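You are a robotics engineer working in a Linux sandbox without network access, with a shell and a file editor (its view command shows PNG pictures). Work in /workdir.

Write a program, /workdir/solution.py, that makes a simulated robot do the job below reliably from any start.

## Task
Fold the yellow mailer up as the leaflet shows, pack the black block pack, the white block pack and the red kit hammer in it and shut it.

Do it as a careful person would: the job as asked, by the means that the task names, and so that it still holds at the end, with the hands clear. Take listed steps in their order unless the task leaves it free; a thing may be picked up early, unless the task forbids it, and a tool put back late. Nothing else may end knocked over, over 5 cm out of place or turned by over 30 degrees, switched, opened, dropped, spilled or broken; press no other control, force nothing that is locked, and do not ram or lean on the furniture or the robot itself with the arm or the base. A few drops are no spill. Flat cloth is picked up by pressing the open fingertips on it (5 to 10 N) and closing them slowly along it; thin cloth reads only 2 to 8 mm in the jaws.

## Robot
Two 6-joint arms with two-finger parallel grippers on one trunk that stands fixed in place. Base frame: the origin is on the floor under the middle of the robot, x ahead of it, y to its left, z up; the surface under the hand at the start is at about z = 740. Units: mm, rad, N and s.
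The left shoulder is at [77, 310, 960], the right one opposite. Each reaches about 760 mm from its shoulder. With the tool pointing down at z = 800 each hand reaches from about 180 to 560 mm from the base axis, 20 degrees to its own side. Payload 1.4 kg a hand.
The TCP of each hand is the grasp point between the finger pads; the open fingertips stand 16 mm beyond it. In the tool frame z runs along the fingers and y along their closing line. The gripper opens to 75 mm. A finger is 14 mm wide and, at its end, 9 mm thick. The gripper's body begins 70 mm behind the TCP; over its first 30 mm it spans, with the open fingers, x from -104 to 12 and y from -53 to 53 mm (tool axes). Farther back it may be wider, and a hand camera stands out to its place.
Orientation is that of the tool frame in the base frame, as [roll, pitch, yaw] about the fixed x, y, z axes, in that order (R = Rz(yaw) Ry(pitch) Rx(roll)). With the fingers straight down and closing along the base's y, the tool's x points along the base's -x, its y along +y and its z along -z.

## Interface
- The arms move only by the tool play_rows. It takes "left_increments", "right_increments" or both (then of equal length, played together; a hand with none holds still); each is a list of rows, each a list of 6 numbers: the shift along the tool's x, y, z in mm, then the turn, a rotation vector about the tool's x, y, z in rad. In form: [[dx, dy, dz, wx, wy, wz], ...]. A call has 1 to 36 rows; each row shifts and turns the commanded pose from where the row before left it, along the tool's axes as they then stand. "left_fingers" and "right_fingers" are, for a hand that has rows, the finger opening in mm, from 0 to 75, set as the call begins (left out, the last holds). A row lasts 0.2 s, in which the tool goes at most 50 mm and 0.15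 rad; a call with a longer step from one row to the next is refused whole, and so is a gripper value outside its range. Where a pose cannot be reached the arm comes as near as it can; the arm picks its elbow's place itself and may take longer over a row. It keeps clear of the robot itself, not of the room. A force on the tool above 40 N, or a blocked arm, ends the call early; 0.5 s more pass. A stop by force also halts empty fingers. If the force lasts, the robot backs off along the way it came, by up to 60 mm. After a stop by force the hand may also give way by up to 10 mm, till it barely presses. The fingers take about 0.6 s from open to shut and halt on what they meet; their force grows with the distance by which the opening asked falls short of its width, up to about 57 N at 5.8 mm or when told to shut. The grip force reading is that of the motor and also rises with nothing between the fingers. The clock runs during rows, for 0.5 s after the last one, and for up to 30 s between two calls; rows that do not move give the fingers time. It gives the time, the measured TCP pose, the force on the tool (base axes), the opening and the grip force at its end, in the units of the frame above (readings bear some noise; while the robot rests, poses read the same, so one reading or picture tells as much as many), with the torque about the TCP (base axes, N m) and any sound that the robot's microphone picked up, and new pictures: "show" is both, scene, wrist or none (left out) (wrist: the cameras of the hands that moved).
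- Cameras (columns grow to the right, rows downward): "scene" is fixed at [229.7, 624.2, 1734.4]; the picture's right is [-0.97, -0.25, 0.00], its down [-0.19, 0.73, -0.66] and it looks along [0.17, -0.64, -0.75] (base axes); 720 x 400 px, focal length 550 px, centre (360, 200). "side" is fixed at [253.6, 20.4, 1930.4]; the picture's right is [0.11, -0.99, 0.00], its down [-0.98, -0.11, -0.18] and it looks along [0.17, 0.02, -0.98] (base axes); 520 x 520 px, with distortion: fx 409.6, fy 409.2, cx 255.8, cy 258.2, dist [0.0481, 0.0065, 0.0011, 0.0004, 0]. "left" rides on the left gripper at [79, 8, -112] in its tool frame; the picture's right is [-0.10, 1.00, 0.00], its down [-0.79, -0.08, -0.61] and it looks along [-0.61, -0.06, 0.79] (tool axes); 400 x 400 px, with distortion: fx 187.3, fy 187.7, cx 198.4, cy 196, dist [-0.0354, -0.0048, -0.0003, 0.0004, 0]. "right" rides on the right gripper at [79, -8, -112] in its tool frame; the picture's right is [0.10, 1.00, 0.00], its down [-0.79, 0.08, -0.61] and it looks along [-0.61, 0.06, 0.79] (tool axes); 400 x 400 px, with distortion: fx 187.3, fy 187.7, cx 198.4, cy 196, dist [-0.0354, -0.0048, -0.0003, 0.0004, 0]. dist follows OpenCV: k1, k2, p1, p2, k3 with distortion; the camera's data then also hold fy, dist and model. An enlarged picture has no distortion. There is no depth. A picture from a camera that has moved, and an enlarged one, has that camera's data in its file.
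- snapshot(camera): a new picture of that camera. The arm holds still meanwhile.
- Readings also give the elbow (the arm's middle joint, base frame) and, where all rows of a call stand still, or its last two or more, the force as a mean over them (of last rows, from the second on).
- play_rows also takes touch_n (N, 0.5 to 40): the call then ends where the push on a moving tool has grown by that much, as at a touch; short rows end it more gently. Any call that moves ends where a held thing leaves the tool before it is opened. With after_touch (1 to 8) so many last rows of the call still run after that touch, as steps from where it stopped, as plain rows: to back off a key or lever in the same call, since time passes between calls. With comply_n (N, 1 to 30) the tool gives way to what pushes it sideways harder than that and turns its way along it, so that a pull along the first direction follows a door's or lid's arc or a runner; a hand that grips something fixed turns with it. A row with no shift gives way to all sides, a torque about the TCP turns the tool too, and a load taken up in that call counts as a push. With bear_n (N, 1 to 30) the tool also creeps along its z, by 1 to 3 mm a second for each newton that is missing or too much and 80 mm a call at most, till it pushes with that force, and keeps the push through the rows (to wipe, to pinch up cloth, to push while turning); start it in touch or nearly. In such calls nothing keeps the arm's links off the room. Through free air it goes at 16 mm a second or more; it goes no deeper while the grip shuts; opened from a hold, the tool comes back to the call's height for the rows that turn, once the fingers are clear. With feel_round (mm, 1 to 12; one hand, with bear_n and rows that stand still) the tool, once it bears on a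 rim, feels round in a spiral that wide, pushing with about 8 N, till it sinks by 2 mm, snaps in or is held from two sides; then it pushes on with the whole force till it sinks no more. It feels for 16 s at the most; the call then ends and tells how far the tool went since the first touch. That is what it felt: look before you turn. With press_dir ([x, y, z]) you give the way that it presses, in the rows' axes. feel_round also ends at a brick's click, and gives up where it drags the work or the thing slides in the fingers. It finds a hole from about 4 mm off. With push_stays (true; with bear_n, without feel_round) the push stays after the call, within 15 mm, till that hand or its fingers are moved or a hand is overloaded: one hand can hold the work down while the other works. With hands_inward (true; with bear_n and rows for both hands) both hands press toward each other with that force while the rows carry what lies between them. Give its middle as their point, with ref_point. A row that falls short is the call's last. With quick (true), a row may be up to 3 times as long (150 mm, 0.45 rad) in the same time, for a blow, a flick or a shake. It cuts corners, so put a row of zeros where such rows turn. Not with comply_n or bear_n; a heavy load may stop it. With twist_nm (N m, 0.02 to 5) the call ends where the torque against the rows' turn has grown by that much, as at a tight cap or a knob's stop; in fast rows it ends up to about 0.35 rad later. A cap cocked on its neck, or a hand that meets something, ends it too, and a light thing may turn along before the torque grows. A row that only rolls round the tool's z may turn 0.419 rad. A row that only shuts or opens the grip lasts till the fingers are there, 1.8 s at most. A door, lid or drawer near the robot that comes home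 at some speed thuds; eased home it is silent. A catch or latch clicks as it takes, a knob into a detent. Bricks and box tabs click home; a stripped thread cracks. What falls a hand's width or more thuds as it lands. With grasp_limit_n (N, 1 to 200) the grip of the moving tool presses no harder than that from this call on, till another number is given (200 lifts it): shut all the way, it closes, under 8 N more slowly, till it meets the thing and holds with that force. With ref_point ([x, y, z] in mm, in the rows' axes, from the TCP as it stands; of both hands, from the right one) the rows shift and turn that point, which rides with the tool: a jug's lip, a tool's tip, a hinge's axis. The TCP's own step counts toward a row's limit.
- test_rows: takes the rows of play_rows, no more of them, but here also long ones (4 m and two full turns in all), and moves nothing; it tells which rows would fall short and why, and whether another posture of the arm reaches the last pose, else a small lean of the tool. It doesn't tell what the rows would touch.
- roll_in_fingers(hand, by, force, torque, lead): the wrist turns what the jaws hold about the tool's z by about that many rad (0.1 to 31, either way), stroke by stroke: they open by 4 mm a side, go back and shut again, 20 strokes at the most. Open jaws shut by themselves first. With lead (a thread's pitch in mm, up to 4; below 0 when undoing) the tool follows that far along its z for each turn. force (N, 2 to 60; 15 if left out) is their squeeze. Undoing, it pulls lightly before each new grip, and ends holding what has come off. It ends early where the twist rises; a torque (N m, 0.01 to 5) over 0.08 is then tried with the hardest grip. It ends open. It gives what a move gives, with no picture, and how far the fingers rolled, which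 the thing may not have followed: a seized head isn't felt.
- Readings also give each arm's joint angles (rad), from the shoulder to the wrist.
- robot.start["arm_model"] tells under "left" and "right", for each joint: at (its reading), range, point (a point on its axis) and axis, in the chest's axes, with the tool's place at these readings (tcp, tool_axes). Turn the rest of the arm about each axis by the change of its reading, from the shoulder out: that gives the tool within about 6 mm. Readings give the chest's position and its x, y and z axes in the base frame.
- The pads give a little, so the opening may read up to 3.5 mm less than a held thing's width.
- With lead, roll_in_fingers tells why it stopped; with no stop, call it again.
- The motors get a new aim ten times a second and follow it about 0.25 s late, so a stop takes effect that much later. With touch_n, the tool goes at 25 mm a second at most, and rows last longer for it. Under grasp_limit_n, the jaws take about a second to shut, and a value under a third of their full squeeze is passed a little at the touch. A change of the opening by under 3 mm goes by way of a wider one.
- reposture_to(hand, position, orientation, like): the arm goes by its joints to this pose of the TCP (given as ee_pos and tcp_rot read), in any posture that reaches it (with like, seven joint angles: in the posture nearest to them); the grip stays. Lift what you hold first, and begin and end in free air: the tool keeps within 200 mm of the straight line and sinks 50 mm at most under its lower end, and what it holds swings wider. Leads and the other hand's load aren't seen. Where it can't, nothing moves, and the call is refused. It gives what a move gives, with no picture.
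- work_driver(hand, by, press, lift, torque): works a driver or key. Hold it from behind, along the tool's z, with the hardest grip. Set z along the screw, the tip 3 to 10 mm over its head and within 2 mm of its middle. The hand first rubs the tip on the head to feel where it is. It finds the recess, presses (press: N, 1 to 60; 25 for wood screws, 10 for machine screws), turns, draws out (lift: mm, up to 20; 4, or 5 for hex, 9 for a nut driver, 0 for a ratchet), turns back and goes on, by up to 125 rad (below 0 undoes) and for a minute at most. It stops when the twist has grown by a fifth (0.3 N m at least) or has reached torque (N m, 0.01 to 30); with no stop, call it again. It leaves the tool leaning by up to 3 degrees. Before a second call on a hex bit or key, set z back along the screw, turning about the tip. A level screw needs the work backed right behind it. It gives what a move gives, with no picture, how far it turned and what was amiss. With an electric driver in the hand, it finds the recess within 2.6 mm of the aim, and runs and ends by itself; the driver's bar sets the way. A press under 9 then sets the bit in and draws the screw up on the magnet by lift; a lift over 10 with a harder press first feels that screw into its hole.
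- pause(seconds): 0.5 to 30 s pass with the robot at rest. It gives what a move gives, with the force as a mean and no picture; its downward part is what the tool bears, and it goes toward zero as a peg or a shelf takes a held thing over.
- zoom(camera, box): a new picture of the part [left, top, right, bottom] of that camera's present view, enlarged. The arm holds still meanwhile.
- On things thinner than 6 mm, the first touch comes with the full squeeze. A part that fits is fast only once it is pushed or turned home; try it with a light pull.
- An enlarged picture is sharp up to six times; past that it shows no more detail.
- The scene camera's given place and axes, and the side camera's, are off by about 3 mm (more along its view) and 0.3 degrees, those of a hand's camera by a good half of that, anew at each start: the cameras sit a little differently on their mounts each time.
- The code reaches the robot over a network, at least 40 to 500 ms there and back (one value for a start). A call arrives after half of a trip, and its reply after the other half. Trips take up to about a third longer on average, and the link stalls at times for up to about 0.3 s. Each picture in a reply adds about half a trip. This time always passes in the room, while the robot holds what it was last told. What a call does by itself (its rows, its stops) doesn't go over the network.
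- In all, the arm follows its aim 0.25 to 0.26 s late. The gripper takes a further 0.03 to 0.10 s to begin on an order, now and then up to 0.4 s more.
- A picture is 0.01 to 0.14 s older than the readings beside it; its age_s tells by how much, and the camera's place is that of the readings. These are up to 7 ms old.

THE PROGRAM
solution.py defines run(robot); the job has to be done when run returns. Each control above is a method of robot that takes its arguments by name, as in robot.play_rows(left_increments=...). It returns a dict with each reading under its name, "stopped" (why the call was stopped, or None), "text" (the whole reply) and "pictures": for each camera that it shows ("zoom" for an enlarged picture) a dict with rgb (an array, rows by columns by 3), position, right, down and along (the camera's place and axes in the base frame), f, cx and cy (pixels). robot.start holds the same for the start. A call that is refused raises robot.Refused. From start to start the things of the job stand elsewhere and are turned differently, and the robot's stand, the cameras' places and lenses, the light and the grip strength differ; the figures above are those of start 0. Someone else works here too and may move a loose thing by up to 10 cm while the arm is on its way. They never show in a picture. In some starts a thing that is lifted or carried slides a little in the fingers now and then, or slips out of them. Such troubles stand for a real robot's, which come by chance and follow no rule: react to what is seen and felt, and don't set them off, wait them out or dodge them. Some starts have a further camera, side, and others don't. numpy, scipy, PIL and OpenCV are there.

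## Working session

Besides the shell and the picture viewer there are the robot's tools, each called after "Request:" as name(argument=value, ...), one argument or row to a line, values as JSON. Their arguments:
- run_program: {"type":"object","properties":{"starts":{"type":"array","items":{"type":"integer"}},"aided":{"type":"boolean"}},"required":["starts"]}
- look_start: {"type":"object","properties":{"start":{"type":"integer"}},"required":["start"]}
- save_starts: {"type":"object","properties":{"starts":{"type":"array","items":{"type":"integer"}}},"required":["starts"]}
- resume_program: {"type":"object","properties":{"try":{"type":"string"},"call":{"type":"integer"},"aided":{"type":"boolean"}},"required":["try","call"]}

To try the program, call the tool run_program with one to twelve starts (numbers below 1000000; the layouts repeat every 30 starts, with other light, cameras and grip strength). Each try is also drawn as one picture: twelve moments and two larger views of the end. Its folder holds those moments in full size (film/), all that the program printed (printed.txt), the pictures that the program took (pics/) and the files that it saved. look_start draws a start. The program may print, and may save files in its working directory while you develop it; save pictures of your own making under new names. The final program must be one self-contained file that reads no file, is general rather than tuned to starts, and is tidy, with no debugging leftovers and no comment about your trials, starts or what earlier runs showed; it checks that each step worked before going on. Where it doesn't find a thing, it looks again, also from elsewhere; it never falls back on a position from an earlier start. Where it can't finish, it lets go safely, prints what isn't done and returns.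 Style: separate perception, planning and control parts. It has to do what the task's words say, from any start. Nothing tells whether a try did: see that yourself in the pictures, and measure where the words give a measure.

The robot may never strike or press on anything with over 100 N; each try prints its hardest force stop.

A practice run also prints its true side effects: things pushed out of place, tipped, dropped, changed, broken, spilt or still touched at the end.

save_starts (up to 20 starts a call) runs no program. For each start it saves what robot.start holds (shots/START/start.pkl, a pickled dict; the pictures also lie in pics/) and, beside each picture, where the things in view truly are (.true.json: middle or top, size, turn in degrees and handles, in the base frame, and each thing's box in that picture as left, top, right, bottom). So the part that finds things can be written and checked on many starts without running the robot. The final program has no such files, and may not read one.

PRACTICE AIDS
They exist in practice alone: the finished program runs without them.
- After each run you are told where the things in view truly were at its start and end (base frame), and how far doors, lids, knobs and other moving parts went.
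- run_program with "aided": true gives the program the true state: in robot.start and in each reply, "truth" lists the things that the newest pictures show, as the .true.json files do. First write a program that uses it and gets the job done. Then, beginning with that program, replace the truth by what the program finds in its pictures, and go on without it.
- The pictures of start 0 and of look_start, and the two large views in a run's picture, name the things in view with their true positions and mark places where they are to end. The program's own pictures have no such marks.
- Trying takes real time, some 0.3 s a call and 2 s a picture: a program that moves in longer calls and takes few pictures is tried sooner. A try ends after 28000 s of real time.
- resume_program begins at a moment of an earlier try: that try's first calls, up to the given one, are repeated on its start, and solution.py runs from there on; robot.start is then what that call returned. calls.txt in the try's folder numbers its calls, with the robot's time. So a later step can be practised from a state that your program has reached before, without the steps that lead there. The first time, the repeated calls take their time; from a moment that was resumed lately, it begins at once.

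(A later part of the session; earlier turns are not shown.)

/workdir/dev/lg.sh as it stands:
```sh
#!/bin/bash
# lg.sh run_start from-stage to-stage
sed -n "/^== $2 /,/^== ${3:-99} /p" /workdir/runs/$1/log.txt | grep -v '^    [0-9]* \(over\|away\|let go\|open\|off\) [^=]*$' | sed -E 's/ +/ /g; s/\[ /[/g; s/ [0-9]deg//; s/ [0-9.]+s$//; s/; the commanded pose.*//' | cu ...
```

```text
truly, parts that move: yellow mailer front wall turns from 90 (shut) to 0 (open) degrees: 0 at the start, 0 to 149 on the way, 87.5 at the end; yellow mailer left outer wall turns from 90 (shut) to 0 (open) degrees: 0 at the start, -2.3 to 90.4 on the way, 50.6 at the end; yellow mailer left front ear turns from 90 (shut) to 0 (open) degrees: -0 at the start, -30.7 to 154.1 on the way, 91.7 at the end; yellow mailer back wall turns from 90 (shut) to 0 (open) degrees: -0 at the start, -0.2 to 151.9 on the way, 66.8 at the end; yellow mailer left wall top turns from 90 (shut) to 0 (open) degrees: 0 at the start, -0.6 to 44.2 on the way, 21.2 at the end; yellow mailer left back ear turns from 90 (shut) to 0 (open) degrees: 0 at the start, -43.6 to 146.4 on the way, 87.4 at the end; yellow mailer left inner wall turns from 90 (shut) to 0 (open) degrees: 0 at the start, -0.4 to 109.6 on the way, 63 at the end; yellow mailer right outer wall turns from 90 (shut) to 0 (open) degrees: 0 at the start, -0.9 to 11.9 on the way, 0.5 at the end
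Trouble: the left fingers do not hold what they should
Trouble: the left hand is held back
Trouble: the left hand has no room for 'roll' because of left wing
Trouble: the left hand is held back
Trouble: the left hand has no room for 'roll' because of left wing
Trouble: the left hand is held back

start 10: the program ran to its end; ended at 1415 s after 545 calls; force stops 0; side effects: none; picture: runs/091_start10/film.png
truly, at the start (base frame, mm): yellow mailer middle [441.0, -199.0, 741.0], turned -96.0 degrees; black block pack middle [379.0, 136.0, 756.0], turned -94.0 degrees; yellow mailer inside top [445.0, -199.0, 743.0], turned -96.0 degrees; white block pack middle [463.0, 138.0, 756.0], turned -90.0 degrees; red kit hammer middle [591.0, 141.0, 756.0], turned 1.0 degrees; black two-by-four brick middle [324.0, 412.0, 746.0], turned -90.0 degrees; black two-by-six brick middle [324.0, 488.0, 746.0], turned 92.0 degrees; black two-by-four brick middle [374.0, 414.0, 746.0], turned 88.0 degrees; black two-by-six brick middle [374.0, 491.0, 746.0], turned -91.0 degrees; yellow mailer front wall middle [340.0, -189.0, 741.0], turned to 0.0 degrees (shut 90.0, open 0.0); black two-by-four brick middle [426.0, 445.0, 746.0], turned 86.0 degrees; black two-by-four brick middle [420.0, 379.0, 746.0], turned -88.0 degrees; yellow two-by-two brick middle [423.0, 503.0, 746.0], turned 95.0 degrees; yellow mailer left front ear middle [354.0, -55.0, 741.0], turned to -0.0 degrees (shut 90.0, open 0.0); yellow mailer right front ear middle [327.0, -323.0, 741.0], turned to -0.0 degrees (shut 90.0, open 0.0); white base plate middle [380.0, 629.0, 742.0], turned -88.0 degrees
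truly, at the end (base frame, mm): yellow mailer middle [405.0, -100.0, 741.0], turned -90.0 degrees; black block pack middle [415.0, -135.0, 751.0], turned 0.0 degrees; yellow mailer inside top [409.0, -100.0, 743.0], turned -90.0 degrees; white block pack middle [410.0, -60.0, 751.0], turned -1.0 degrees; red kit hammer middle [412.0, -96.0, 768.0], turned -89.0 degrees; black two-by-four brick middle [420.0, 379.0, 746.0], turned -88.0 degrees; folded yellow t-shirt middle [420.0, -705.0, 771.0], turned -89.0 degrees; folded yellow t-shirt middle [430.0, -701.0, 750.0], turned -91.0 degrees; yellow mailer right wall top middle [405.0, -205.0, 813.0], turned to 80.4 degrees (shut 90.0, open 0.0); order board middle [504.0, 139.0, 744.0], turned -89.0 degrees; yellow mailer right front ear middle [368.0, -205.0, 776.0], turned to 89.6 degrees (shut 90.0, open 0.0); yellow mailer right outer wall middle [405.0, -208.0, 777.0], turned to 89.7 degrees (shut 90.0, open 0.0); yellow mailer right inner wall middle [405.0, -201.0, 779.0], turned to 98.9 degrees (shut 90.0, open 0.0); yellow mailer right lid wing middle [405.0, -195.0, 783.0], turned to 92.8 degrees (shut 90.0, open 0.0); yellow mailer right back ear middle [440.0, -205.0, 775.0], turned to 89.6 degrees (shut 90.0, open 0.0); yellow mailer left wall top middle [406.0, 5.0, 813.0], turned to 81.1 degrees (shut 90.0, open 0.0)
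truly, parts that move: yellow mailer front wall turns from 90 (shut) to 0 (open) degrees: 0 at the start, 0 to 148.2 on the way, 89.2 at the end; yellow mailer left front ear turns from 90 (shut) to 0 (open) degrees: -0 at the start, -27.8 to 153.7 on the way, 89.6 at the end; yellow mailer right front ear turns from 90 (shut) to 0 (open) degrees: -0 at the start, -27.8 to 148.6 on the way, 89.6 at the end; yellow mailer right outer wall turns from 90 (shut) to 0 (open) degrees: 0 at the start, -3.4 to 90.3 on the way, 89.7 at the end; yellow mailer right inner wall turns from 90 (shut) to 0 (open) degrees: 0 at the start, 0 to 111.1 on the way, 98.9 at the end; yellow mailer right wall top turns from 90 (shut) to 0 (open) degrees: 0 at the start, 0 to 99.5 on the way, 80.4 at the end; yellow mailer right back ear turns from 90 (shut) to 0 (open) degrees: 0 at the start, -40.3 to 144.3 on the way, 89.6 at the end; yellow mailer left inner wall turns from 90 (shut) to 0 (open) degrees: 0 at the start, 0 to 108.8 on the way, 98.3 at the end
Trouble: the left fingers do not hold what they should

start 11: the program ran to its end; ended at 1468 s after 519 calls; force stops 0; side effects: none; picture: runs/091_start11/film.png
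truly, at the start (base frame, mm): yellow mailer middle [396.0, -294.0, 741.0], turned -98.0 degrees; black block pack middle [385.0, 68.0, 756.0], turned -93.0 degrees; yellow mailer inside top [400.0, -294.0, 743.0], turned -98.0 degrees; white block pack middle [470.0, 71.0, 756.0], turned -89.0 degrees; red kit hammer middle [598.0, 76.0, 756.0], turned 2.0 degrees; black two-by-six brick middle [374.0, 391.0, 746.0], turned -91.0 degrees; yellow two-by-two brick middle [423.0, 403.0, 746.0], turned 95.0 degrees; white base plate middle [380.0, 529.0, 742.0], turned -88.0 degrees; black two-by-six brick middle [324.0, 388.0, 746.0], turned 92.0 degrees; black two-by-four brick middle [426.0, 345.0, 746.0], turned 86.0 degrees; black two-by-four brick middle [374.0, 314.0, 746.0], turned 88.0 degrees; black two-by-four brick middle [324.0, 312.0, 746.0], turned -90.0 degrees; yellow mailer front wall middle [295.0, -280.0, 741.0], turned to 0.0 degrees (shut 90.0, open 0.0); yellow mailer left front ear middle [314.0, -147.0, 741.0], turned to -0.0 degrees (shut 90.0, open 0.0); black two-by-four brick middle [420.0, 279.0, 746.0], turned -88.0 degrees; yellow mailer left outer wall middle [415.0, -151.0, 741.0], turned to 0.0 degrees (shut 90.0, open 0.0)
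truly, at the end (base frame, mm): yellow mailer middle [392.0, -97.0, 741.0], turned -91.0 degrees; black block pack middle [403.0, -128.0, 751.0], turned -1.0 degrees; yellow mailer inside top [396.0, -97.0, 743.0], turned -91.0 degrees; white block pack middle [405.0, -52.0, 751.0], turned -1.0 degrees; red kit hammer middle [400.0, -86.0, 768.0], turned -91.0 degrees; black two-by-six brick middle [324.0, 388.0, 746.0], turned 92.0 degrees; black two-by-four brick middle [324.0, 312.0, 746.0], turned -90.0 degrees; black two-by-six brick middle [374.0, 391.0, 746.0], turned -91.0 degrees; black two-by-four brick middle [374.0, 314.0, 746.0], turned 88.0 degrees; black two-by-four brick middle [426.0, 345.0, 746.0], turned 86.0 degrees; yellow two-by-two brick middle [423.0, 403.0, 746.0], turned 95.0 degrees; black two-by-four brick middle [420.0, 279.0, 746.0], turned -88.0 degrees; white base plate middle [380.0, 529.0, 742.0], turned -88.0 degrees; yellow mailer right wall top middle [391.0, -202.0, 813.0], turned to 83.0 degrees (shut 90.0, open 0.0); yellow mailer right front ear middle [354.0, -201.0, 776.0], turned to 89.6 degrees (shut 90.0, open 0.0); yellow mailer right outer wall middle [391.0, -205.0, 777.0], turned to 89.7 degrees (shut 90.0, open 0.0)
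truly, parts that move: yellow mailer front wall turns from 90 (shut) to 0 (open) degrees: 0 at the start, 0 to 148.5 on the way, 89.2 at the end; yellow mailer left front ear turns from 90 (shut) to 0 (open) degrees: -0 at the start, -28.7 to 151.4 on the way, 89.6 at the end; yellow mailer left outer wall turns from 90 (shut) to 0 (open) degrees: 0 at the start, 0 to 90.3 on the way, 89.7 at the end; yellow mailer right wall top turns from 90 (shut) to 0 (open) degrees: 0 at the start, -0.1 to 98.3 on the way, 83 at the end; yellow mailer right outer wall turns from 90 (shut) to 0 (open) degrees: 0 at the start, -1.1 to 90.3 on the way, 89.7 at the end; yellow mailer right inner wall turns from 90 (shut) to 0 (open) degrees: 0 at the start, 0 to 110.5 on the way, 96.4 at the end; yellow mailer right front ear turns from 90 (shut) to 0 (open) degrees: -0 at the start, -28.7 to 134.2 on the way, 89.6 at the end; yellow mailer right back ear turns from 90 (shut) to 0 (open) degrees: 0 at the start, -45.1 to 139.5 on the way, 89.6 at the end

start 12: the program ran to its end; ended at 1353 s after 505 calls; force stops 0; side effects: none; picture: runs/091_start12/film.png
truly, at the start (base frame, mm): yellow mailer middle [404.0, -240.0, 741.0], turned -128.0 degrees; black block pack middle [491.0, 372.0, 756.0], turned -167.0 degrees; yellow mailer inside top [407.0, -242.0, 743.0], turned -128.0 degrees; white block pack middle [518.0, 292.0, 756.0], turned -163.0 degrees; red kit hammer middle [558.0, 170.0, 756.0], turned -72.0 degrees; black two-by-six brick middle [324.0, 541.0, 746.0], turned -91.0 degrees; black two-by-six brick middle [274.0, 538.0, 746.0], turned 92.0 degrees; yellow two-by-two brick middle [373.0, 553.0, 746.0], turned 95.0 degrees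; yellow mailer front wall middle [324.0, -176.0, 741.0], turned to 0.0 degrees (shut 90.0, open 0.0); black two-by-four brick middle [324.0, 464.0, 746.0], turned 88.0 degrees; black two-by-four brick middle [376.0, 495.0, 746.0], turned 86.0 degrees; black two-by-four brick middle [274.0, 462.0, 746.0], turned -90.0 degrees; black two-by-four brick middle [370.0, 429.0, 746.0], turned -88.0 degrees; yellow mailer left front ear middle [409.0, -71.0, 741.0], turned to -0.0 degrees (shut 90.0, open 0.0); white base plate middle [330.0, 679.0, 742.0], turned -88.0 degrees; yellow mailer right front ear middle [241.0, -283.0, 741.0], turned to -0.0 degrees (shut 90.0, open 0.0)
truly, at the end (base frame, mm): yellow mailer middle [396.0, -97.0, 741.0], turned -91.0 degrees; black block pack middle [402.0, -133.0, 751.0], turned 179.0 degrees; yellow mailer inside top [400.0, -97.0, 743.0], turned -91.0 degrees; white block pack middle [400.0, -59.0, 751.0], turned 178.0 degrees; red kit hammer middle [399.0, -95.0, 768.0], turned -91.0 degrees; black two-by-four brick middle [370.0, 429.0, 746.0], turned -88.0 degrees; black two-by-four brick middle [324.0, 464.0, 746.0], turned 88.0 degrees; folded yellow t-shirt middle [370.0, -655.0, 771.0], turned -89.0 degrees; black two-by-four brick middle [274.0, 462.0, 746.0], turned -90.0 degrees; folded yellow t-shirt middle [380.0, -651.0, 750.0], turned -91.0 degrees; black two-by-four brick middle [376.0, 495.0, 746.0], turned 86.0 degrees; black two-by-six brick middle [324.0, 541.0, 746.0], turned -91.0 degrees; black two-by-six brick middle [274.0, 538.0, 746.0], turned 92.0 degrees; yellow two-by-two brick middle [373.0, 553.0, 746.0], turned 95.0 degrees; order board middle [531.0, 254.0, 744.0], turned -162.0 degrees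; yellow mailer right wall top middle [394.0, -202.0, 813.0], turned to 84.0 degrees (shut 90.0, open 0.0)
truly, parts that move: yellow mailer front wall turns from 90 (shut) to 0 (open) degrees: 0 at the start, 0 to 148.8 on the way, 89.2 at the end; yellow mailer left front ear turns from 90 (shut) to 0 (open) degrees: -0 at the start, -30 to 155.9 on the way, 89.6 at the end; yellow mailer right front ear turns from 90 (shut) to 0 (open) degrees: -0 at the start, -30 to 141.3 on the way, 89.6 at the end; yellow mailer right outer wall turns from 90 (shut) to 0 (open) degrees: 0 at the start, -1.7 to 90.3 on the way, 89.7 at the end; yellow mailer right inner wall turns from 90 (shut) to 0 (open) degrees: 0 at the start, 0 to 111.1 on the way, 95.4 at the end; yellow mailer right back ear turns from 90 (shut) to 0 (open) degrees: 0 at the start, -43.7 to 141.2 on the way, 89.6 at the end; yellow mailer right wall top turns from 90 (shut) to 0 (open) degrees: 0 at the start, -0.1 to 99.5 on the way, 84 at the end; yellow mailer right lid wing turns from 90 (shut) to 0 (open) degrees: 0 at the start, 0 to 172 on the way, 94.1 at the end
Trouble: the left hand is held back

start 14: the program ran to its end; ended at 1603 s after 661 calls; force stops 0; side effects: none; picture: runs/091_start14/film.png
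truly, at the start (base frame, mm): yellow mailer middle [405.0, -179.0, 741.0], turned -104.0 degrees; black block pack middle [580.0, 197.0, 756.0], turned 95.0 degrees; yellow mailer inside top [409.0, -180.0, 743.0], turned -104.0 degrees; white block pack middle [496.0, 182.0, 756.0], turned 98.0 degrees; red kit hammer middle [370.0, 160.0, 756.0], turned -170.0 degrees; yellow mailer front wall middle [307.0, -154.0, 741.0], turned to 0.0 degrees (shut 90.0, open 0.0); black two-by-six brick middle [324.0, 488.0, 746.0], turned 92.0 degrees; black two-by-four brick middle [324.0, 412.0, 746.0], turned -90.0 degrees; yellow mailer left front ear middle [341.0, -24.0, 741.0], turned to -0.0 degrees (shut 90.0, open 0.0); black two-by-six brick middle [374.0, 491.0, 746.0], turned -91.0 degrees; black two-by-four brick middle [374.0, 414.0, 746.0], turned 88.0 degrees; yellow mailer left outer wall middle [441.0, -40.0, 741.0], turned to 0.0 degrees (shut 90.0, open 0.0); yellow mailer right front ear middle [274.0, -285.0, 741.0], turned to -0.0 degrees (shut 90.0, open 0.0); black two-by-four brick middle [426.0, 445.0, 746.0], turned 86.0 degrees; yellow two-by-two brick middle [423.0, 503.0, 746.0], turned 95.0 degrees; black two-by-four brick middle [420.0, 379.0, 746.0], turned -88.0 degrees
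truly, at the end (base frame, mm): yellow mailer middle [416.0, -109.0, 741.0], turned -119.0 degrees; black block pack middle [401.0, -148.0, 751.0], turned 153.0 degrees; yellow mailer inside top [420.0, -111.0, 743.0], turned -119.0 degrees; white block pack middle [443.0, -63.0, 751.0], turned 150.0 degrees; red kit hammer middle [422.0, -106.0, 768.0], turned 63.0 degrees; black two-by-four brick middle [324.0, 412.0, 746.0], turned -90.0 degrees; black two-by-four brick middle [374.0, 414.0, 746.0], turned 88.0 degrees; black two-by-four brick middle [420.0, 379.0, 746.0], turned -88.0 degrees; black two-by-six brick middle [324.0, 488.0, 746.0], turned 92.0 degrees; black two-by-four brick middle [426.0, 445.0, 746.0], turned 86.0 degrees; black two-by-six brick middle [374.0, 491.0, 746.0], turned -91.0 degrees; yellow two-by-two brick middle [423.0, 503.0, 746.0], turned 95.0 degrees; folded yellow t-shirt middle [420.0, -705.0, 771.0], turned -89.0 degrees; folded yellow t-shirt middle [430.0, -701.0, 750.0], turned -91.0 degrees; order board middle [457.0, 175.0, 744.0], turned 100.0 degrees; yellow mailer right wall top middle [365.0, -201.0, 813.0], turned to 81.5 degrees (shut 90.0, open 0.0)
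truly, parts that move: yellow mailer front wall turns from 90 (shut) to 0 (open) degrees: 0 at the start, 0 to 149.3 on the way, 91 at the end; yellow mailer left front ear turns from 90 (shut) to 0 (open) degrees: -0 at the start, -32 to 154.4 on the way, 89.6 at the end; yellow mailer left outer wall turns from 90 (shut) to 0 (open) degrees: 0 at the start, -0.2 to 90.4 on the way, 89.7 at the end; yellow mailer right front ear turns from 90 (shut) to 0 (open) degrees: -0 at the start, -32 to 154.5 on the way, 89.6 at the end; yellow mailer right outer wall turns from 90 (shut) to 0 (open) degrees: 0 at the start, -2.5 to 90.3 on the way, 89.7 at the end; yellow mailer right inner wall turns from 90 (shut) to 0 (open) degrees: 0 at the start, 0 to 106.1 on the way, 97.9 at the end; yellow mailer right wall top turns from 90 (shut) to 0 (open) degrees: 0 at the start, -0.1 to 98.2 on the way, 81.5 at the end; yellow mailer right back ear turns from 90 (shut) to 0 (open) degrees: 0 at the start, -43.6 to 138 on the way, 89.6 at the end
Trouble: the right hand is held back
Trouble: the left hand is held back
Trouble: the left hand is held back
Trouble: the left hand is held back
Trouble: the left hand is held back
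Trouble: the left hand is held back

start 15: the program ran to its end; ended at 1287 s after 490 calls; force stops 0; side effects: none; picture: runs/091_start15/film.png
truly, at the start (base frame, mm): yellow mailer middle [398.0, -217.0, 741.0], turned -125.0 degrees; black block pack middle [372.0, 189.0, 756.0], turned -102.0 degrees; yellow mailer inside top [402.0, -220.0, 743.0], turned -125.0 degrees; white block pack middle [456.0, 179.0, 756.0], turned -99.0 degrees; red kit hammer middle [583.0, 163.0, 756.0], turned -7.0 degrees; yellow mailer front wall middle [315.0, -159.0, 741.0], turned to 0.0 degrees (shut 90.0, open 0.0); black two-by-four brick middle [324.0, 462.0, 746.0], turned -90.0 degrees; black two-by-six brick middle [324.0, 538.0, 746.0], turned 92.0 degrees; black two-by-four brick middle [374.0, 464.0, 746.0], turned 88.0 degrees; yellow mailer left front ear middle [394.0, -49.0, 741.0], turned to -0.0 degrees (shut 90.0, open 0.0); black two-by-six brick middle [374.0, 541.0, 746.0], turned -91.0 degrees; black two-by-four brick middle [420.0, 429.0, 746.0], turned -88.0 degrees; yellow mailer right front ear middle [238.0, -270.0, 741.0], turned to -0.0 degrees (shut 90.0, open 0.0); black two-by-four brick middle [426.0, 495.0, 746.0], turned 86.0 degrees; yellow mailer left outer wall middle [481.0, -100.0, 741.0], turned to 0.0 degrees (shut 90.0, open 0.0); yellow two-by-two brick middle [423.0, 553.0, 746.0], turned 95.0 degrees
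truly, at the end (base frame, mm): yellow mailer middle [396.0, -86.0, 741.0], turned -89.0 degrees; black block pack middle [400.0, -119.0, 751.0], turned 0.0 degrees; yellow mailer inside top [400.0, -86.0, 743.0], turned -89.0 degrees; white block pack middle [401.0, -44.0, 751.0], turned 1.0 degrees; red kit hammer middle [397.0, -86.0, 768.0], turned -89.0 degrees; black two-by-four brick middle [324.0, 462.0, 746.0], turned -90.0 degrees; black two-by-four brick middle [374.0, 464.0, 746.0], turned 88.0 degrees; black two-by-four brick middle [420.0, 429.0, 746.0], turned -88.0 degrees; folded yellow t-shirt middle [420.0, -655.0, 771.0], turned -89.0 degrees; black two-by-four brick middle [426.0, 495.0, 746.0], turned 86.0 degrees; black two-by-six brick middle [324.0, 538.0, 746.0], turned 92.0 degrees; folded yellow t-shirt middle [430.0, -651.0, 750.0], turned -91.0 degrees; black two-by-six brick middle [374.0, 541.0, 746.0], turned -91.0 degrees; yellow two-by-two brick middle [423.0, 553.0, 746.0], turned 95.0 degrees; yellow mailer right wall top middle [398.0, -191.0, 813.0], turned to 81.1 degrees (shut 90.0, open 0.0); order board middle [496.0, 174.0, 744.0], turned -97.0 degrees
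truly, parts that move: yellow mailer front wall turns from 90 (shut) to 0 (open) degrees: 0 at the start, 0 to 149.2 on the way, 89.2 at the end; yellow mailer left front ear turns from 90 (shut) to 0 (open) degrees: -0 at the start, -31.7 to 155 on the way, 89.6 at the end; yellow mailer right front ear turns from 90 (shut) to 0 (open) degrees: -0 at the start, -31.7 to 134.4 on the way, 89.6 at the end; yellow mailer left outer wall turns from 90 (shut) to 0 (open) degrees: 0 at the start, -0.4 to 90.4 on the way, 89.6 at the end; yellow mailer right outer wall turns from 90 (shut) to 0 (open) degrees: 0 at the start, -4.5 to 90.3 on the way, 89.7 at the end; yellow mailer back wall turns from 90 (shut) to 0 (open) degrees: -0 at the start, -0.2 to 151.1 on the way, 91.1 at the end; yellow mailer right inner wall turns from 90 (shut) to 0 (open) degrees: 0 at the start, 0 to 111.1 on the way, 98.3 at the end; yellow mailer right wall top turns from 90 (shut) to 0 (open) degrees: 0 at the start, -0.1 to 99.1 on the way, 81.1 at the end

start 16: the program ran to its end; ended at 471 s after 176 calls; force stops 0; side effects: none; picture: runs/091_start16/film.png
truly, at the start (base frame, mm): yellow mailer middle [385.0, -174.0, 741.0], turned -106.0 degrees; black block pack middle [544.0, 378.0, 756.0], turned 158.0 degrees; yellow mailer inside top [389.0, -175.0, 743.0], turned -106.0 degrees; white block pack middle [520.0, 296.0, 756.0], turned 161.0 degrees; red kit hammer middle [482.0, 174.0, 756.0], turned -107.0 degrees; yellow mailer left inner wall middle [446.0, 38.0, 741.0], turned to 0.0 degrees (shut 90.0, open 0.0); order board middle [508.0, 258.0, 744.0], turned 163.0 degrees; yellow mailer front wall middle [287.0, -146.0, 741.0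], turned to 0.0 degrees (shut 90.0, open 0.0); yellow mailer left wall top middle [436.0, 2.0, 741.0], turned to 0.0 degrees (shut 90.0, open 0.0); yellow mailer left front ear middle [326.0, -16.0, 741.0], turned to -0.0 degrees (shut 90.0, open 0.0); yellow mailer left outer wall middle [425.0, -36.0, 741.0], turned to 0.0 degrees (shut 90.0, open 0.0); black two-by-four brick middle [370.0, 429.0, 746.0], turned -88.0 degrees; yellow mailer right front ear middle [251.0, -276.0, 741.0], turned to -0.0 degrees (shut 90.0, open 0.0); black two-by-four brick middle [324.0, 464.0, 746.0], turned 88.0 degrees; black two-by-four brick middle [274.0, 462.0, 746.0], turned -90.0 degrees; yellow mailer left back ear middle [519.0, -72.0, 741.0], turned to 0.0 degrees (shut 90.0, open 0.0)
truly, at the end (base frame, mm): yellow mailer middle [396.0, -227.0, 742.0], turned -62.0 degrees; black block pack middle [544.0, 378.0, 756.0], turned 158.0 degrees; yellow mailer inside top [399.0, -226.0, 743.0], turned -62.0 degrees; white block pack middle [520.0, 296.0, 756.0], turned 161.0 degrees; red kit hammer middle [482.0, 174.0, 756.0], turned -107.0 degrees; black two-by-four brick middle [370.0, 429.0, 746.0], turned -88.0 degrees; black two-by-four brick middle [324.0, 464.0, 746.0], turned 88.0 degrees; black two-by-four brick middle [274.0, 462.0, 746.0], turned -90.0 degrees; folded yellow t-shirt middle [370.0, -655.0, 771.0], turned -89.0 degrees; yellow mailer right front ear middle [371.0, -394.0, 742.0], turned to 0.1 degrees (shut 90.0, open 0.0); black two-by-four brick middle [376.0, 495.0, 746.0], turned 86.0 degrees; folded yellow t-shirt middle [380.0, -651.0, 750.0], turned -91.0 degrees; black two-by-six brick middle [324.0, 541.0, 746.0], turned -91.0 degrees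; black two-by-six brick middle [274.0, 538.0, 746.0], turned 92.0 degrees; yellow mailer right inner wall middle [500.0, -422.0, 742.0], turned to -0.0 degrees (shut 90.0, open 0.0); yellow mailer right wall top middle [482.0, -389.0, 742.0], turned to -0.0 degrees (shut 90.0, open 0.0)
truly, parts that move: yellow mailer left inner wall turns from 90 (shut) to 0 (open) degrees: 0 at the start, 0 to 0 on the way, 0 at the end; yellow mailer front wall turns from 90 (shut) to 0 (open) degrees: 0 at the start, 0 to 0.5 on the way, 0.1 at the end; yellow mailer left wall top turns from 90 (shut) to 0 (open) degrees: 0 at the start, 0 to 0 on the way, -0 at the end; yellow mailer left front ear turns from 90 (shut) to 0 (open) degrees: -0 at the start, -0 to -0 on the way, 0 at the end; yellow mailer left outer wall turns from 90 (shut) to 0 (open) degrees: 0 at the start, 0 to 0.1 on the way, 0 at the end; yellow mailer right front ear turns from 90 (shut) to 0 (open) degrees: -0 at the start, -0 to 0.1 on the way, 0.1 at the end; yellow mailer left back ear turns from 90 (shut) to 0 (open) degrees: 0 at the start, 0 to 67.3 on the way, 46.8 at the end; yellow mailer right outer wall turns from 90 (shut) to 0 (open) degrees: 0 at the start, 0 to 0.1 on the way, 0 at the end

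start 17: the program ran to its end; ended at 1258 s after 476 calls; force stops 0; side effects: none; picture: runs/091_start17/film.png
truly, at the start (base frame, mm): yellow mailer middle [353.0, -228.0, 741.0], turned -80.0 degrees; black block pack middle [583.0, 320.0, 756.0], turned 162.0 degrees; yellow mailer inside top [357.0, -228.0, 743.0], turned -80.0 degrees; white block pack middle [565.0, 237.0, 756.0], turned 166.0 degrees; red kit hammer middle [537.0, 112.0, 756.0], turned -103.0 degrees; yellow mailer left outer wall middle [327.0, -87.0, 741.0], turned to 0.0 degrees (shut 90.0, open 0.0); yellow mailer left wall top middle [320.0, -48.0, 741.0], turned to 0.0 degrees (shut 90.0, open 0.0); yellow mailer left front ear middle [229.0, -113.0, 741.0], turned to -0.0 degrees (shut 90.0, open 0.0); yellow mailer left inner wall middle [313.0, -11.0, 741.0], turned to 0.0 degrees (shut 90.0, open 0.0); yellow mailer left back ear middle [428.0, -78.0, 741.0], turned to 0.0 degrees (shut 90.0, open 0.0); yellow mailer front wall middle [252.0, -246.0, 741.0], turned to 0.0 degrees (shut 90.0, open 0.0); black two-by-six brick middle [274.0, 488.0, 746.0], turned 92.0 degrees; black two-by-four brick middle [274.0, 412.0, 746.0], turned -90.0 degrees; black two-by-six brick middle [324.0, 491.0, 746.0], turned -91.0 degrees; black two-by-four brick middle [324.0, 414.0, 746.0], turned 88.0 degrees; yellow mailer back wall middle [453.0, -210.0, 741.0], turned to -0.0 degrees (shut 90.0, open 0.0)
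truly, at the end (base frame, mm): yellow mailer middle [425.0, -243.0, 741.0], turned -99.0 degrees; black block pack middle [583.0, 320.0, 756.0], turned 162.0 degrees; yellow mailer inside top [429.0, -243.0, 743.0], turned -99.0 degrees; white block pack middle [565.0, 237.0, 756.0], turned 166.0 degrees; red kit hammer middle [537.0, 112.0, 756.0], turned -103.0 degrees; yellow mailer right lid wing middle [468.0, -375.0, 878.0], turned to 0.6 degrees (shut 90.0, open 0.0); black two-by-four brick middle [370.0, 379.0, 746.0], turned -88.0 degrees; black two-by-four brick middle [324.0, 414.0, 746.0], turned 88.0 degrees; black two-by-four brick middle [274.0, 412.0, 746.0], turned -90.0 degrees; black two-by-four brick middle [376.0, 445.0, 746.0], turned 86.0 degrees; yellow mailer right inner wall middle [389.0, -461.0, 743.0], turned to 0.3 degrees (shut 90.0, open 0.0); yellow mailer right front ear middle [369.0, -344.0, 777.0], turned to 82.9 degrees (shut 90.0, open 0.0); yellow mailer right wall top middle [395.0, -423.0, 742.0], turned to 0.4 degrees (shut 90.0, open 0.0); black two-by-six brick middle [324.0, 491.0, 746.0], turned -91.0 degrees; yellow mailer right back ear middle [443.0, -356.0, 776.0], turned to 82.2 degrees (shut 90.0, open 0.0); yellow two-by-two brick middle [373.0, 503.0, 746.0], turned 95.0 degrees
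truly, parts that move: yellow mailer left outer wall turns from 90 (shut) to 0 (open) degrees: 0 at the start, -0.7 to 90.4 on the way, 11.2 at the end; yellow mailer left wall top turns from 90 (shut) to 0 (open) degrees: 0 at the start, -0.1 to 112.2 on the way, 62.3 at the end; yellow mailer left front ear turns from 90 (shut) to 0 (open) degrees: -0 at the start, -31 to 154 on the way, 89.2 at the end; yellow mailer left inner wall turns from 90 (shut) to 0 (open) degrees: 0 at the start, -0.1 to 62.8 on the way, 32.4 at the end; yellow mailer left back ear turns from 90 (shut) to 0 (open) degrees: 0 at the start, -44.5 to 146.7 on the way, 87.6 at the end; yellow mailer front wall turns from 90 (shut) to 0 (open) degrees: 0 at the start, 0 to 149 on the way, 86.6 at the end; yellow mailer back wall turns from 90 (shut) to 0 (open) degrees: -0 at the start, -0.5 to 151.5 on the way, 90.3 at the end; yellow mailer right inner wall turns from 90 (shut) to 0 (open) degrees: 0 at the start, 0 to 1 on the way, 0.3 at the end
Trouble: stopped in row 1 (left hand): the held thing left the tool; the commanded pose is now the measured one
Trouble: the left hand is held back
Trouble: the left hand is held back
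Trouble: the left hand is held back
Trouble: the left hand is held back
Trouble: the left fingers do not hold what they should

start 18: the program ran to its end; ended at 1264 s after 478 calls; force stops 0; side effects: none; picture: runs/091_start18/film.png
truly, at the start (base frame, mm): yellow mailer middle [353.0, -218.0, 741.0], turned -126.0 degrees; black block pack middle [300.0, 228.0, 756.0], turned -104.0 degrees; yellow mailer inside top [357.0, -221.0, 743.0], turned -126.0 degrees; white block pack middle [384.0, 215.0, 756.0], turned -101.0 degrees; red kit hammer middle [510.0, 194.0, 756.0], turned -9.0 degrees; black two-by-six brick middle [324.0, 541.0, 746.0], turned -91.0 degrees; black two-by-four brick middle [376.0, 495.0, 746.0], turned 86.0 degrees; black two-by-four brick middle [324.0, 464.0, 746.0], turned 88.0 degrees; yellow two-by-two brick middle [373.0, 553.0, 746.0], turned 95.0 degrees; black two-by-six brick middle [274.0, 538.0, 746.0], turned 92.0 degrees; black two-by-four brick middle [274.0, 462.0, 746.0], turned -90.0 degrees; black two-by-four brick middle [370.0, 429.0, 746.0], turned -88.0 degrees; yellow mailer front wall middle [271.0, -159.0, 741.0], turned to 0.0 degrees (shut 90.0, open 0.0); yellow mailer left outer wall middle [438.0, -101.0, 741.0], turned to 0.0 degrees (shut 90.0, open 0.0); yellow mailer left front ear middle [351.0, -50.0, 741.0], turned to -0.0 degrees (shut 90.0, open 0.0); yellow mailer back wall middle [436.0, -278.0, 741.0], turned to -0.0 degrees (shut 90.0, open 0.0)
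truly, at the end (base frame, mm): yellow mailer middle [402.0, -95.0, 741.0], turned -90.0 degrees; black block pack middle [404.0, -131.0, 751.0], turned 0.0 degrees; yellow mailer inside top [406.0, -95.0, 743.0], turned -90.0 degrees; white block pack middle [406.0, -59.0, 751.0], turned -1.0 degrees; red kit hammer middle [407.0, -94.0, 768.0], turned -90.0 degrees; black two-by-four brick middle [370.0, 429.0, 746.0], turned -88.0 degrees; black two-by-four brick middle [324.0, 464.0, 746.0], turned 88.0 degrees; folded yellow t-shirt middle [370.0, -655.0, 771.0], turned -89.0 degrees; black two-by-four brick middle [274.0, 462.0, 746.0], turned -90.0 degrees; black two-by-four brick middle [376.0, 495.0, 746.0], turned 86.0 degrees; folded yellow t-shirt middle [380.0, -651.0, 750.0], turned -91.0 degrees; order board middle [423.0, 208.0, 744.0], turned -99.0 degrees; black two-by-six brick middle [324.0, 541.0, 746.0], turned -91.0 degrees; black two-by-six brick middle [274.0, 538.0, 746.0], turned 92.0 degrees; yellow two-by-two brick middle [373.0, 553.0, 746.0], turned 95.0 degrees; yellow mailer right wall top middle [402.0, -200.0, 813.0], turned to 82.7 degrees (shut 90.0, open 0.0)
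truly, parts that move: yellow mailer front wall turns from 90 (shut) to 0 (open) degrees: 0 at the start, 0 to 147.9 on the way, 89.2 at the end; yellow mailer left outer wall turns from 90 (shut) to 0 (open) degrees: 0 at the start, 0 to 90.4 on the way, 89.7 at the end; yellow mailer left front ear turns from 90 (shut) to 0 (open) degrees: -0 at the start, -27.8 to 156.9 on the way, 89.6 at the end; yellow mailer back wall turns from 90 (shut) to 0 (open) degrees: -0 at the start, -0.1 to 151.8 on the way, 91.1 at the end; yellow mailer right back ear turns from 90 (shut) to 0 (open) degrees: 0 at the start, -43.7 to 141.6 on the way, 89.6 at the end; yellow mailer right lid wing turns from 90 (shut) to 0 (open) degrees: 0 at the start, 0 to 172 on the way, 93.4 at the end; yellow mailer right inner wall turns from 90 (shut) to 0 (open) degrees: 0 at the start, 0 to 111.1 on the way, 96.6 at the end; yellow mailer right wall top turns from 90 (shut) to 0 (open) degrees: 0 at the start, -0.1 to 99.1 on the way, 82.7 at the end

start 19: the program ran to its end; ended at 1546 s after 549 calls; force stops 0; side effects: none; picture: runs/091_start19/film.png
truly, at the start (base frame, mm): yellow mailer middle [343.0, -207.0, 741.0], turned -74.0 degrees; black block pack middle [531.0, 364.0, 756.0], turned 160.0 degrees; yellow mailer inside top [346.0, -205.0, 743.0], turned -74.0 degrees; white block pack middle [509.0, 282.0, 756.0], turned 163.0 degrees; red kit hammer middle [476.0, 158.0, 756.0], turned -105.0 degrees; yellow mailer left outer wall middle [303.0, -68.0, 741.0], turned to 0.0 degrees (shut 90.0, open 0.0); yellow mailer left wall top middle [292.0, -31.0, 741.0], turned to 0.0 degrees (shut 90.0, open 0.0); yellow mailer left front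 ear middle [208.0, -105.0, 741.0], turned to -0.0 degrees (shut 90.0, open 0.0); yellow mailer front wall middle [245.0, -235.0, 741.0], turned to 0.0 degrees (shut 90.0, open 0.0); yellow mailer left back ear middle [402.0, -49.0, 741.0], turned to 0.0 degrees (shut 90.0, open 0.0); black two-by-four brick middle [274.0, 464.0, 746.0], turned 88.0 degrees; black two-by-four brick middle [223.0, 462.0, 746.0], turned -90.0 degrees; yellow mailer left inner wall middle [281.0, 6.0, 741.0], turned to 0.0 degrees (shut 90.0, open 0.0); yellow mailer back wall middle [441.0, -178.0, 741.0], turned to -0.0 degrees (shut 90.0, open 0.0); black two-by-six brick middle [224.0, 538.0, 746.0], turned 92.0 degrees; black two-by-six brick middle [274.0, 541.0, 746.0], turned -91.0 degrees
truly, at the end (base frame, mm): yellow mailer middle [396.0, -94.0, 741.0], turned -91.0 degrees; black block pack middle [401.0, -130.0, 751.0], turned 179.0 degrees; yellow mailer inside top [400.0, -94.0, 743.0], turned -91.0 degrees; white block pack middle [403.0, -55.0, 751.0], turned 179.0 degrees; red kit hammer middle [403.0, -93.0, 768.0], turned 90.0 degrees; black two-by-four brick middle [320.0, 429.0, 746.0], turned -88.0 degrees; folded yellow t-shirt middle [320.0, -655.0, 771.0], turned -89.0 degrees; black two-by-four brick middle [274.0, 464.0, 746.0], turned 88.0 degrees; folded yellow t-shirt middle [330.0, -651.0, 750.0], turned -91.0 degrees; black two-by-four brick middle [325.0, 495.0, 746.0], turned 86.0 degrees; black two-by-four brick middle [223.0, 462.0, 746.0], turned -90.0 degrees; order board middle [498.0, 243.0, 744.0], turned 165.0 degrees; black two-by-six brick middle [274.0, 541.0, 746.0], turned -91.0 degrees; black two-by-six brick middle [224.0, 538.0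, 746.0], turned 92.0 degrees; yellow mailer right wall top middle [394.0, -199.0, 813.0], turned to 85.4 degrees (shut 90.0, open 0.0); crumpled yellow t-shirt middle [589.0, -637.0, 773.0]
truly, parts that move: yellow mailer left outer wall turns from 90 (shut) to 0 (open) degrees: 0 at the start, -0.2 to 90.4 on the way, 89.6 at the end; yellow mailer left wall top turns from 90 (shut) to 0 (open) degrees: 0 at the start, 0 to 99.6 on the way, 84.7 at the end; yellow mailer left front ear turns from 90 (shut) to 0 (open) degrees: -0 at the start, -27.8 to 153 on the way, 89.6 at the end; yellow mailer front wall turns from 90 (shut) to 0 (open) degrees: 0 at the start, 0 to 147.8 on the way, 89.2 at the end; yellow mailer left back ear turns from 90 (shut) to 0 (open) degrees: 0 at the start, -44.1 to 145.2 on the way, 89.6 at the end; yellow mailer left inner wall turns from 90 (shut) to 0 (open) degrees: 0 at the start, -0.1 to 110.9 on the way, 94.7 at the end; yellow mailer back wall turns from 90 (shut) to 0 (open) degrees: -0 at the start, -0 to 151.4 on the way, 91.1 at the end; yellow mailer right outer wall turns from 90 (shut) to 0 (open) degrees: 0 at the start, -1.4 to 90.3 on the way, 89.6 at the end
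Trouble: the left fingers do not hold what they should
```

```bash
cd /workdir/dev; grep -H 'FAILED\|== end' ../runs/091_*/log.txt | cut -c9-100; ./lg.sh 091_start5 6 7 | head -26; ./lg.sh 091_start17 6 7 | head -26
```

```text
091_start10/log.txt:== end call 544 t1410 cpu204
091_start11/log.txt:== end call 518 t1462 cpu198
091_start12/log.txt:== end call 504 t1348 cpu147
091_start14/log.txt:FAILED Unfinished('6 tries fell short') 
091_start15/log.txt:== end call 489 t1282 cpu146
091_start16/log.txt:FAILED Unfinished('6 tries fell short') 
091_start17/log.txt:FAILED Unfinished('6 tries fell short') 
091_start18/log.txt:== end call 477 t1259 cpu159
091_start19/log.txt:== end call 548 t1541 cpu245
091_start3/log.txt:FAILED Unfinished('6 tries fell short') 
091_start5/log.txt:FAILED Unfinished('6 tries fell short') 
091_start9/log.txt:FAILED Unfinished('6 tries fell short') 
== 6 rolling the left wall into its slots call 260 t739 cpu134
 plan l [106. 88. 80.] 5 left wing@nudge | 8 left wing@over
 263 nudge l [81 131 134] err [0 -1 2] w 0.0 B=92
 plan l [0. 26. -8.] 2 clutter@over | 6 left inner@squeeze
 265 tip r [-72 -65 59] err [0 -1 2] w 2.5 ro=10 M(-2,1,1.3)
 267 over l [-8 281 38] err [0 -1 2] w 0.0 lo=-0 M(-7,4,2.3)
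 268 under l [-5 241 36] err [3 6 0] w 0.0 M(-6,2,2.3)
 269 level r [-72 -56 51] err [0 -2 3] w 2.5 lo=15 lt=7 li=7 ro=1 M(-3,1,0.3)
 270 roll l [-7 182 105] err [1 1 -5] w 0.0 lo=53
 271 roll l [-7 180 108] err [1 -1 -3] w 74.9 lo=72
 272 roll l [-8 129 112] err [0 0 -1] w 74.5 lbe=90 lo=90 lt=12 li=11
 273 roll l [-9 102 90] err [-1 2 -3] w 74.5 lt=43 li=14
 274 roll l [-10 88 61] err [-2 0 -2] w 74.9 B=89 lt=79
 275 roll l [-16 94 28] err [-8 -7 -12] w 75.0 lt=100 li=29
 276 roll l [-16 93 24] err [-8 -7 -10] w 50.2 li=43
 TEXT 277 stopped in row 1 (left hand): the held thing left the tool
 277 roll l [-17 96 22] err [-1 0 0] w 30.2 lfe=90 li=60
277 TROUBLE stopped in row 1 (left hand): the held thing left the tool
 REALIGN 283 left
292 t810 look l (406,-250,-9.4) 0.73 d(1,-1,-0.1) B=89[89] lo=50[51] lt=48[56] li=38[31] rfe=82[81]
 plan r [32] 10 front@swing | 10 front@close
 REALIGN 295 right
 297 down r [-67 -59 50] err [1 -1 2] w 36.2 lbe=86
 298 close r [-68 -59 49] err [0 -1 0] w 2.3 M(0,2,0.1)
 299 swing r [-68 -59 49] err [0 -1 0] w 2.3 
 300 press r [-69 -59 48] err [-1 -1 0] w 2.3 
== 6 rolling the left wall into its slots call 237 t687 cpu102
 plan l [106. 88. 80.] 5 left wing@nudge | 5 reach@over
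 240 nudge l [83 131 135] err [1 0 3] w 0.0 B=92
 plan l [0. 28. -8.] 6 left inner@squeeze | 6 left top@ease
 242 tip r [-71 -65 56] err [1 -3 -2] w 2.6 ro=10
 245 under l [-3 241 39] err [5 7 3] w 0.0 
 246 level r [-71 -55 48] err [0 -2 0] w 2.6 B=90 lo=15 lt=8 li=7 ro=1 M(-6,7,0.9)
 247 roll l [-5 182 108] err [3 0 -2] w 0.0 lo=54
 248 roll l [-4 181 109] err [4 0 -1] w 75.0 lo=74
 249 roll l [-6 130 112] err [2 1 -2] w 75.0 lbe=90 lo=90 lt=14 li=12
 250 roll l [-7 106 90] err [1 5 -3] w 74.9 lt=44
 251 roll l [-9 89 62] err [-1 0 -1] w 75.0 lt=77
 252 roll l [-16 93 30] err [-8 -8 -10] w 75.0 lt=100 li=25
 253 roll l [-15 96 23] err [-7 -4 -12] w 50.1 li=42
 TEXT 254 stopped in row 1 (left hand): the held thing left the tool
 254 roll l [-14 102 20] err [0 0 0] w 27.4 li=63
254 TROUBLE stopped in row 1 (left hand): the held thing left the tool
 REALIGN 260 left
269 t760 look l (400,-249,-9.5) 0.69 d(1,-2,-0.8) B=89[89] lo=50[51] lt=44[56] li=43[31] rfe=85[83]
 plan r [32] 10 front@swing | 10 front@close
 272 over r [-62 -77 86] err [7 0 8] w 36.5 lfe=89 M(-1,2,0.8)
 273 down r [-59 -57 56] err [9 1 8] w 36.5 lbe=88
 274 close r [-61 -57 56] err [8 1 8] w 2.2 li=31 M(7,2,0.8)
 275 swing r [-60 -57 56] err [8 1 8] w 2.2 
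 276 press r [-61 -59 56] err [7 -1 7] w 2.2 
 place (400,-247,-10.0) slide 14
```

```bash
cd /workdir/dev; ./lg.sh 091_start9 3 4 | head -50; ./lg.sh 091_start16 1 3 | head -32
```

```text
== 3 folding up the back wall call 131 t328 cpu48
 plan l [22] 3 table@swing | 3 table@swing
 plan r [0 -215 -138 20 0] 10 right inner@press | 10 right inner@stay
 134 press r [-4 -215 5] err [-4 0 0] w 49.6 
 137 down l [118 138 38] err [0 1 4] w 26.5 
 138 close l [118 135 36] err [0 -2 2] w 1.9 lbe=52
 139 squeeze l [118 135 38] err [-1 1 1] w 1.8 
 141 swing l [41 143 52] err [2 5 -4] w 2.8 lbe=-43 rbe=-5
 142 off r [-2 -213 61] err [-2 2 -4] w 49.8 rbe=-13 M(-5,5,-1.9)
 plan r [-110 20 180] 11 back@lean | 11 back@off
 144 over r [31 -51 62] err [1 -2 5] w 0.0 B=143
 145 touch r [16 -45 39] err [-12 0 -4] w 0.0 rbe=-16
 147 lean r [8 -46 31] err [-9 -1 2] w 0.0 B=152 rbe=-44
 147 swing l [33 142 50] err [-1 4 -3] w 1.6 
 148 off r [20 -65 108] err [-3 2 -4] w 0.0 B=146 rbe=-30
 148 ease l [39 142 53] err [0 4 -3] w 1.6 
 150 swing l [69 154 48] err [-2 4 -5] w 1.7 B=91 lbe=-0 M(-18,12,-7.9)
156 t413 look l (398,-221,19.6) 0.85 d(-0,-2,0.4) B=91 lbe=0[-0] rbe=-24
== 4 folding the right ears in call 156 t413 cpu54
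== 1 bringing the blank into reach call 65 t124 cpu14
 place (335,-239,-16.2) slide 13
 plan r [0] 8 floor@drag | 8 floor@off
 68 press r [0 -1 1] err [0 -1 -2] w 0.0 
 69 drag r [-31 -92 1] err [4 -2 -2] w 0.0 M(-19,-43,2.0)
74 t151 look r (352,-213,-13.8) 0.94 d(-1,-0,0.4)
 plan r [-9.] 6 back@open | 7 back@span
 77 press r [99 139 0] err [-2 -1 -1] w 65.0 
 78 close r [100 142 1] err [-1 3 -1] w 53.5 
 79 span r [99 113 18] err [-3 -7 -19] w 25.0 lbe=26
85 t183 look r (351,-216,-14.0) 0.91 d(-1,1,0.1) lbe=27[26]
 plan r [-21.] 6 left back ear@squeeze | 6 left back ear@squeeze
 88 down r [93 147 19] err [-2 2 5] w 34.1 
 89 close r [93 146 21] err [-2 1 7] w 16.2 lbe=32
 90 squeeze r [93 128 41] err [-2 -9 12] w 2.0 lbe=64 M(2,-1,0.9)
 91 squeeze r [94 124 44] err [0 2 4] w 1.6 lbe=67
 92 swing r [95 128 42] err [1 1 4] w 1.6 lbe=61
 place (401,-219,30.0) slide 1 0 the arm's softness@span | 2 the robot@over
 93 carry r [31 165 41] err [2 -2 4] w 1.6 M(53,5,42.9)
 94 let go r [95 131 41] err [0 -1 3] w 49.8 lbe=48 M(0,-1,-0.9)
100 t240 look l (403,-224,29.3) 0.93 d(-1,-1,0.4) lbe=49[48]
== 2 folding up the front wall call 100 t240 cpu45
 plan r [65. 9.] 7 the arm's softness@span | 7 table@press
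 104 press r [-108 -64 0] err [-3 1 -1] w 74.5 
 105 close r [-109 -64 0] err [-3 1 -1] w 58.2 
 107 span r [-86 -65 7] err [9 0 -24] w 0.5 M(-5,-1,-0.4)
113 t281 look r (402,-225,29.1) 0.85 d(0,0,0.3) lfe=35[0]
 plan r [65. 9.] 7 the arm's softness@span | 7 table@press
 116 press r [-109 -63 0] err [-4 2 -2] w 74.9 
 117 close r [-108 -64 0] err [-3 1 -1] w 59.8 
 119 span r [-85 -66 6] err [10 -1 -25] w 0.1 M(-5,-0,-0.3)
125 t317 look r (401,-226,28.9) 0.84 d(-0,-1,0.1) lfe=34[0]
```

```bash
cd /workdir/runs; for f in 089_*/log.txt 09[01]_*/log.txt; do awk -v f=${f%/log.txt} '/ press r/{p=$0} / close r/{c=$0} / span r/{print f, p, "|", c, "|", $0}' $f; done | sed -E 's/ +/ /g; s/\[ /[/g; s/ [0-9]+ (press|close|span) r \[(-?)[^]]*\]/ \2/g; s/[0-9]deg//g; s/M\([^)]*\)//g; s/err //g; s/_start/_/; s/ +/ /g' | awk '{k=($2=="-")?"F":"E"; print k, $0}' | sed -E 's/ - / /g' | awk '{n=split($0,a,"|"); m=split(a[2],b," "); for(i=1;i<=m;i++) if(b[i]=="w") w=b[i+1]; print $1, w, $2, a[1]~/\[/?substr(a[1],index(a[1],"["),index(a[1],"]")-index(a[1],"[")+1):"", substr(a[3],index(a[3],"w"))}' | sort -k1,1 -k2,2n | awk '{printf "%s;  ", $0} NR%3==0{print ""}'
```

```text
E 43.4 090_13 [-1 1 2] w 0.2 ;  E 46.4 090_13 [-1 0 2] w 4.2 ;  E 46.4 090_13 [-1 2 2] w 0.0 ;  
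E 46.4 090_13 [0 2 2] w 9.4 ;  E 46.5 090_13 [-1 2 0] w 46.1 lbe=61;  E 47.0 090_13 [-2 0 2] w 0.0 ;  
E 48.6 091_9 [-1 2 3] w 47.8 lbe=62;  E 49.0 090_4 [-1 1 -1] w 48.4 lbe=62;  E 49.7 091_14 [0 0 -1] w 47.7 lbe=62;  
E 50.8 091_11 [-2 0 0] w 50.6 lbe=61;  E 50.9 089_16 [1 1 0] w 46.1;  E 51.2 090_6 [0 -3 -1] w 48.8 lbe=62;  
E 51.9 091_17 [-2 0 0] w 46.7 lbe=62;  E 52.0 091_3 [-2 0 -2] w 49.4 lbe=62;  E 52.1 089_10 [-1 0 -1] w 23.1;  
E 52.4 091_10 [-4 1 1] w 47.7 lbe=62;  E 52.6 090_1 [-1 1 0] w 51.1 lbe=61;  E 52.7 090_7 [0 0 -1] w 51.9 lbe=61;  
E 53.0 091_5 [1 -1 1] w 51.3 lbe=61;  E 53.2 089_0 [-1 0 -1] w 50.2;  E 53.2 090_5 [0 0 0] w 47.2 lbe=62;  
E 53.5 090_8 [-3 1 0] w 46.9 lbe=61;  E 53.5 091_16 [-2 -1 -1] w 25.0 lbe=26;  E 54.0 091_15 [2 0 -2] w 18.1 lbe=23;  
E 54.4 089_3 [-3 0 -3] w 47.8;  E 55.2 090_2 [1 0 0] w 49.9 lbe=62;  E 55.4 091_18 [2 -1 -1] w 47.9 lbe=62;  
E 55.9 091_19 [-2 0 -1] w 46.9 lbe=62;  E 56.4 090_11 [-1 0 0] w 51.4 lbe=61;  E 60.4 090_0 [1 -1 0] w 47.9 lbe=62;  
E 60.4 091_12 [0 -1 -2] w 50.5 lbe=62;  F 56.1 091_16 [-3 1 -2] w 0.0 ;  F 56.3 090_8 [-5 2 -1] w 0.0 ;  
F 56.4 091_16 [-4 3 -1] w 0.0 ;  F 57.8 091_16 [-4 3 -1] w 0.3 ;  F 58.2 091_16 [-3 1 -1] w 0.5 ;  
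F 58.5 089_0 [-1 -5 -2] w 30.8;  F 58.7 091_10 [-1 1 0] w 0.5 ;  F 58.8 091_17 [-1 0 -1] w 0.1 ;  
F 59.0 090_8 [-2 1 -1] w 58.8 F=42;  F 59.8 091_16 [-4 2 -2] w 0.1 ;  F 60.6 091_11 [-3 1 0] w 60.1 F=42;  
F 60.6 091_14 [-1 1 -1] w 0.1 F=3 ;  F 61.1 091_16 [-3 1 -1] w 0.2 ;  F 61.8 090_7 [-1 0 0] w 61.3 F=41;  
F 61.9 090_11 [-2 -2 -1] w 61.3 F=41;  F 62.0 090_1 [-2 3 -1] w 61.5 F=41;  F 62.6 089_0 [0 -3 -2] w 40.4;  
F 62.6 089_10 [-2 -4 -1] w 62.4;  F 62.6 091_10 [-1 0 0] w 61.5 F=41;  F 62.8 091_18 [-2 0 -2] w 61.5 F=41;  
F 63.0 089_0 [1 -4 -2] w 58.9;  F 63.0 090_4 [-1 -2 0] w 61.4 F=41;  F 63.1 090_5 [-2 -1 0] w 61.2 F=41;  
F 63.2 091_17 [-2 -1 -2] w 61.1 F=41;  F 63.3 090_6 [-1 -1 0] w 61.8 F=41;  F 63.6 091_19 [-2 2 -1] w 60.8 F=41;  
F 63.8 089_3 [-4 -2 -2] w 63.6;  F 63.9 090_13 [-1 1 0] w 61.2 F=42;  F 64.3 091_14 [-3 0 0] w 61.4 F=45;  
F 64.3 091_15 [-1 0 0] w 60.6 F=42;  F 64.4 091_3 [-3 2 -2] w 61.9 F=41;  F 64.5 091_9 [1 -1 2] w 61.6 F=42;  
F 65.0 091_12 [-3 1 -1] w 60.7 F=42;  F 65.2 090_0 [-1 0 -1] w 61.1 F=42;  F 65.2 091_5 [-1 0 0] w 60.7 F=42;  
F 69.1 090_2 [-1 -1 0] w 61.1 F=42;  
```

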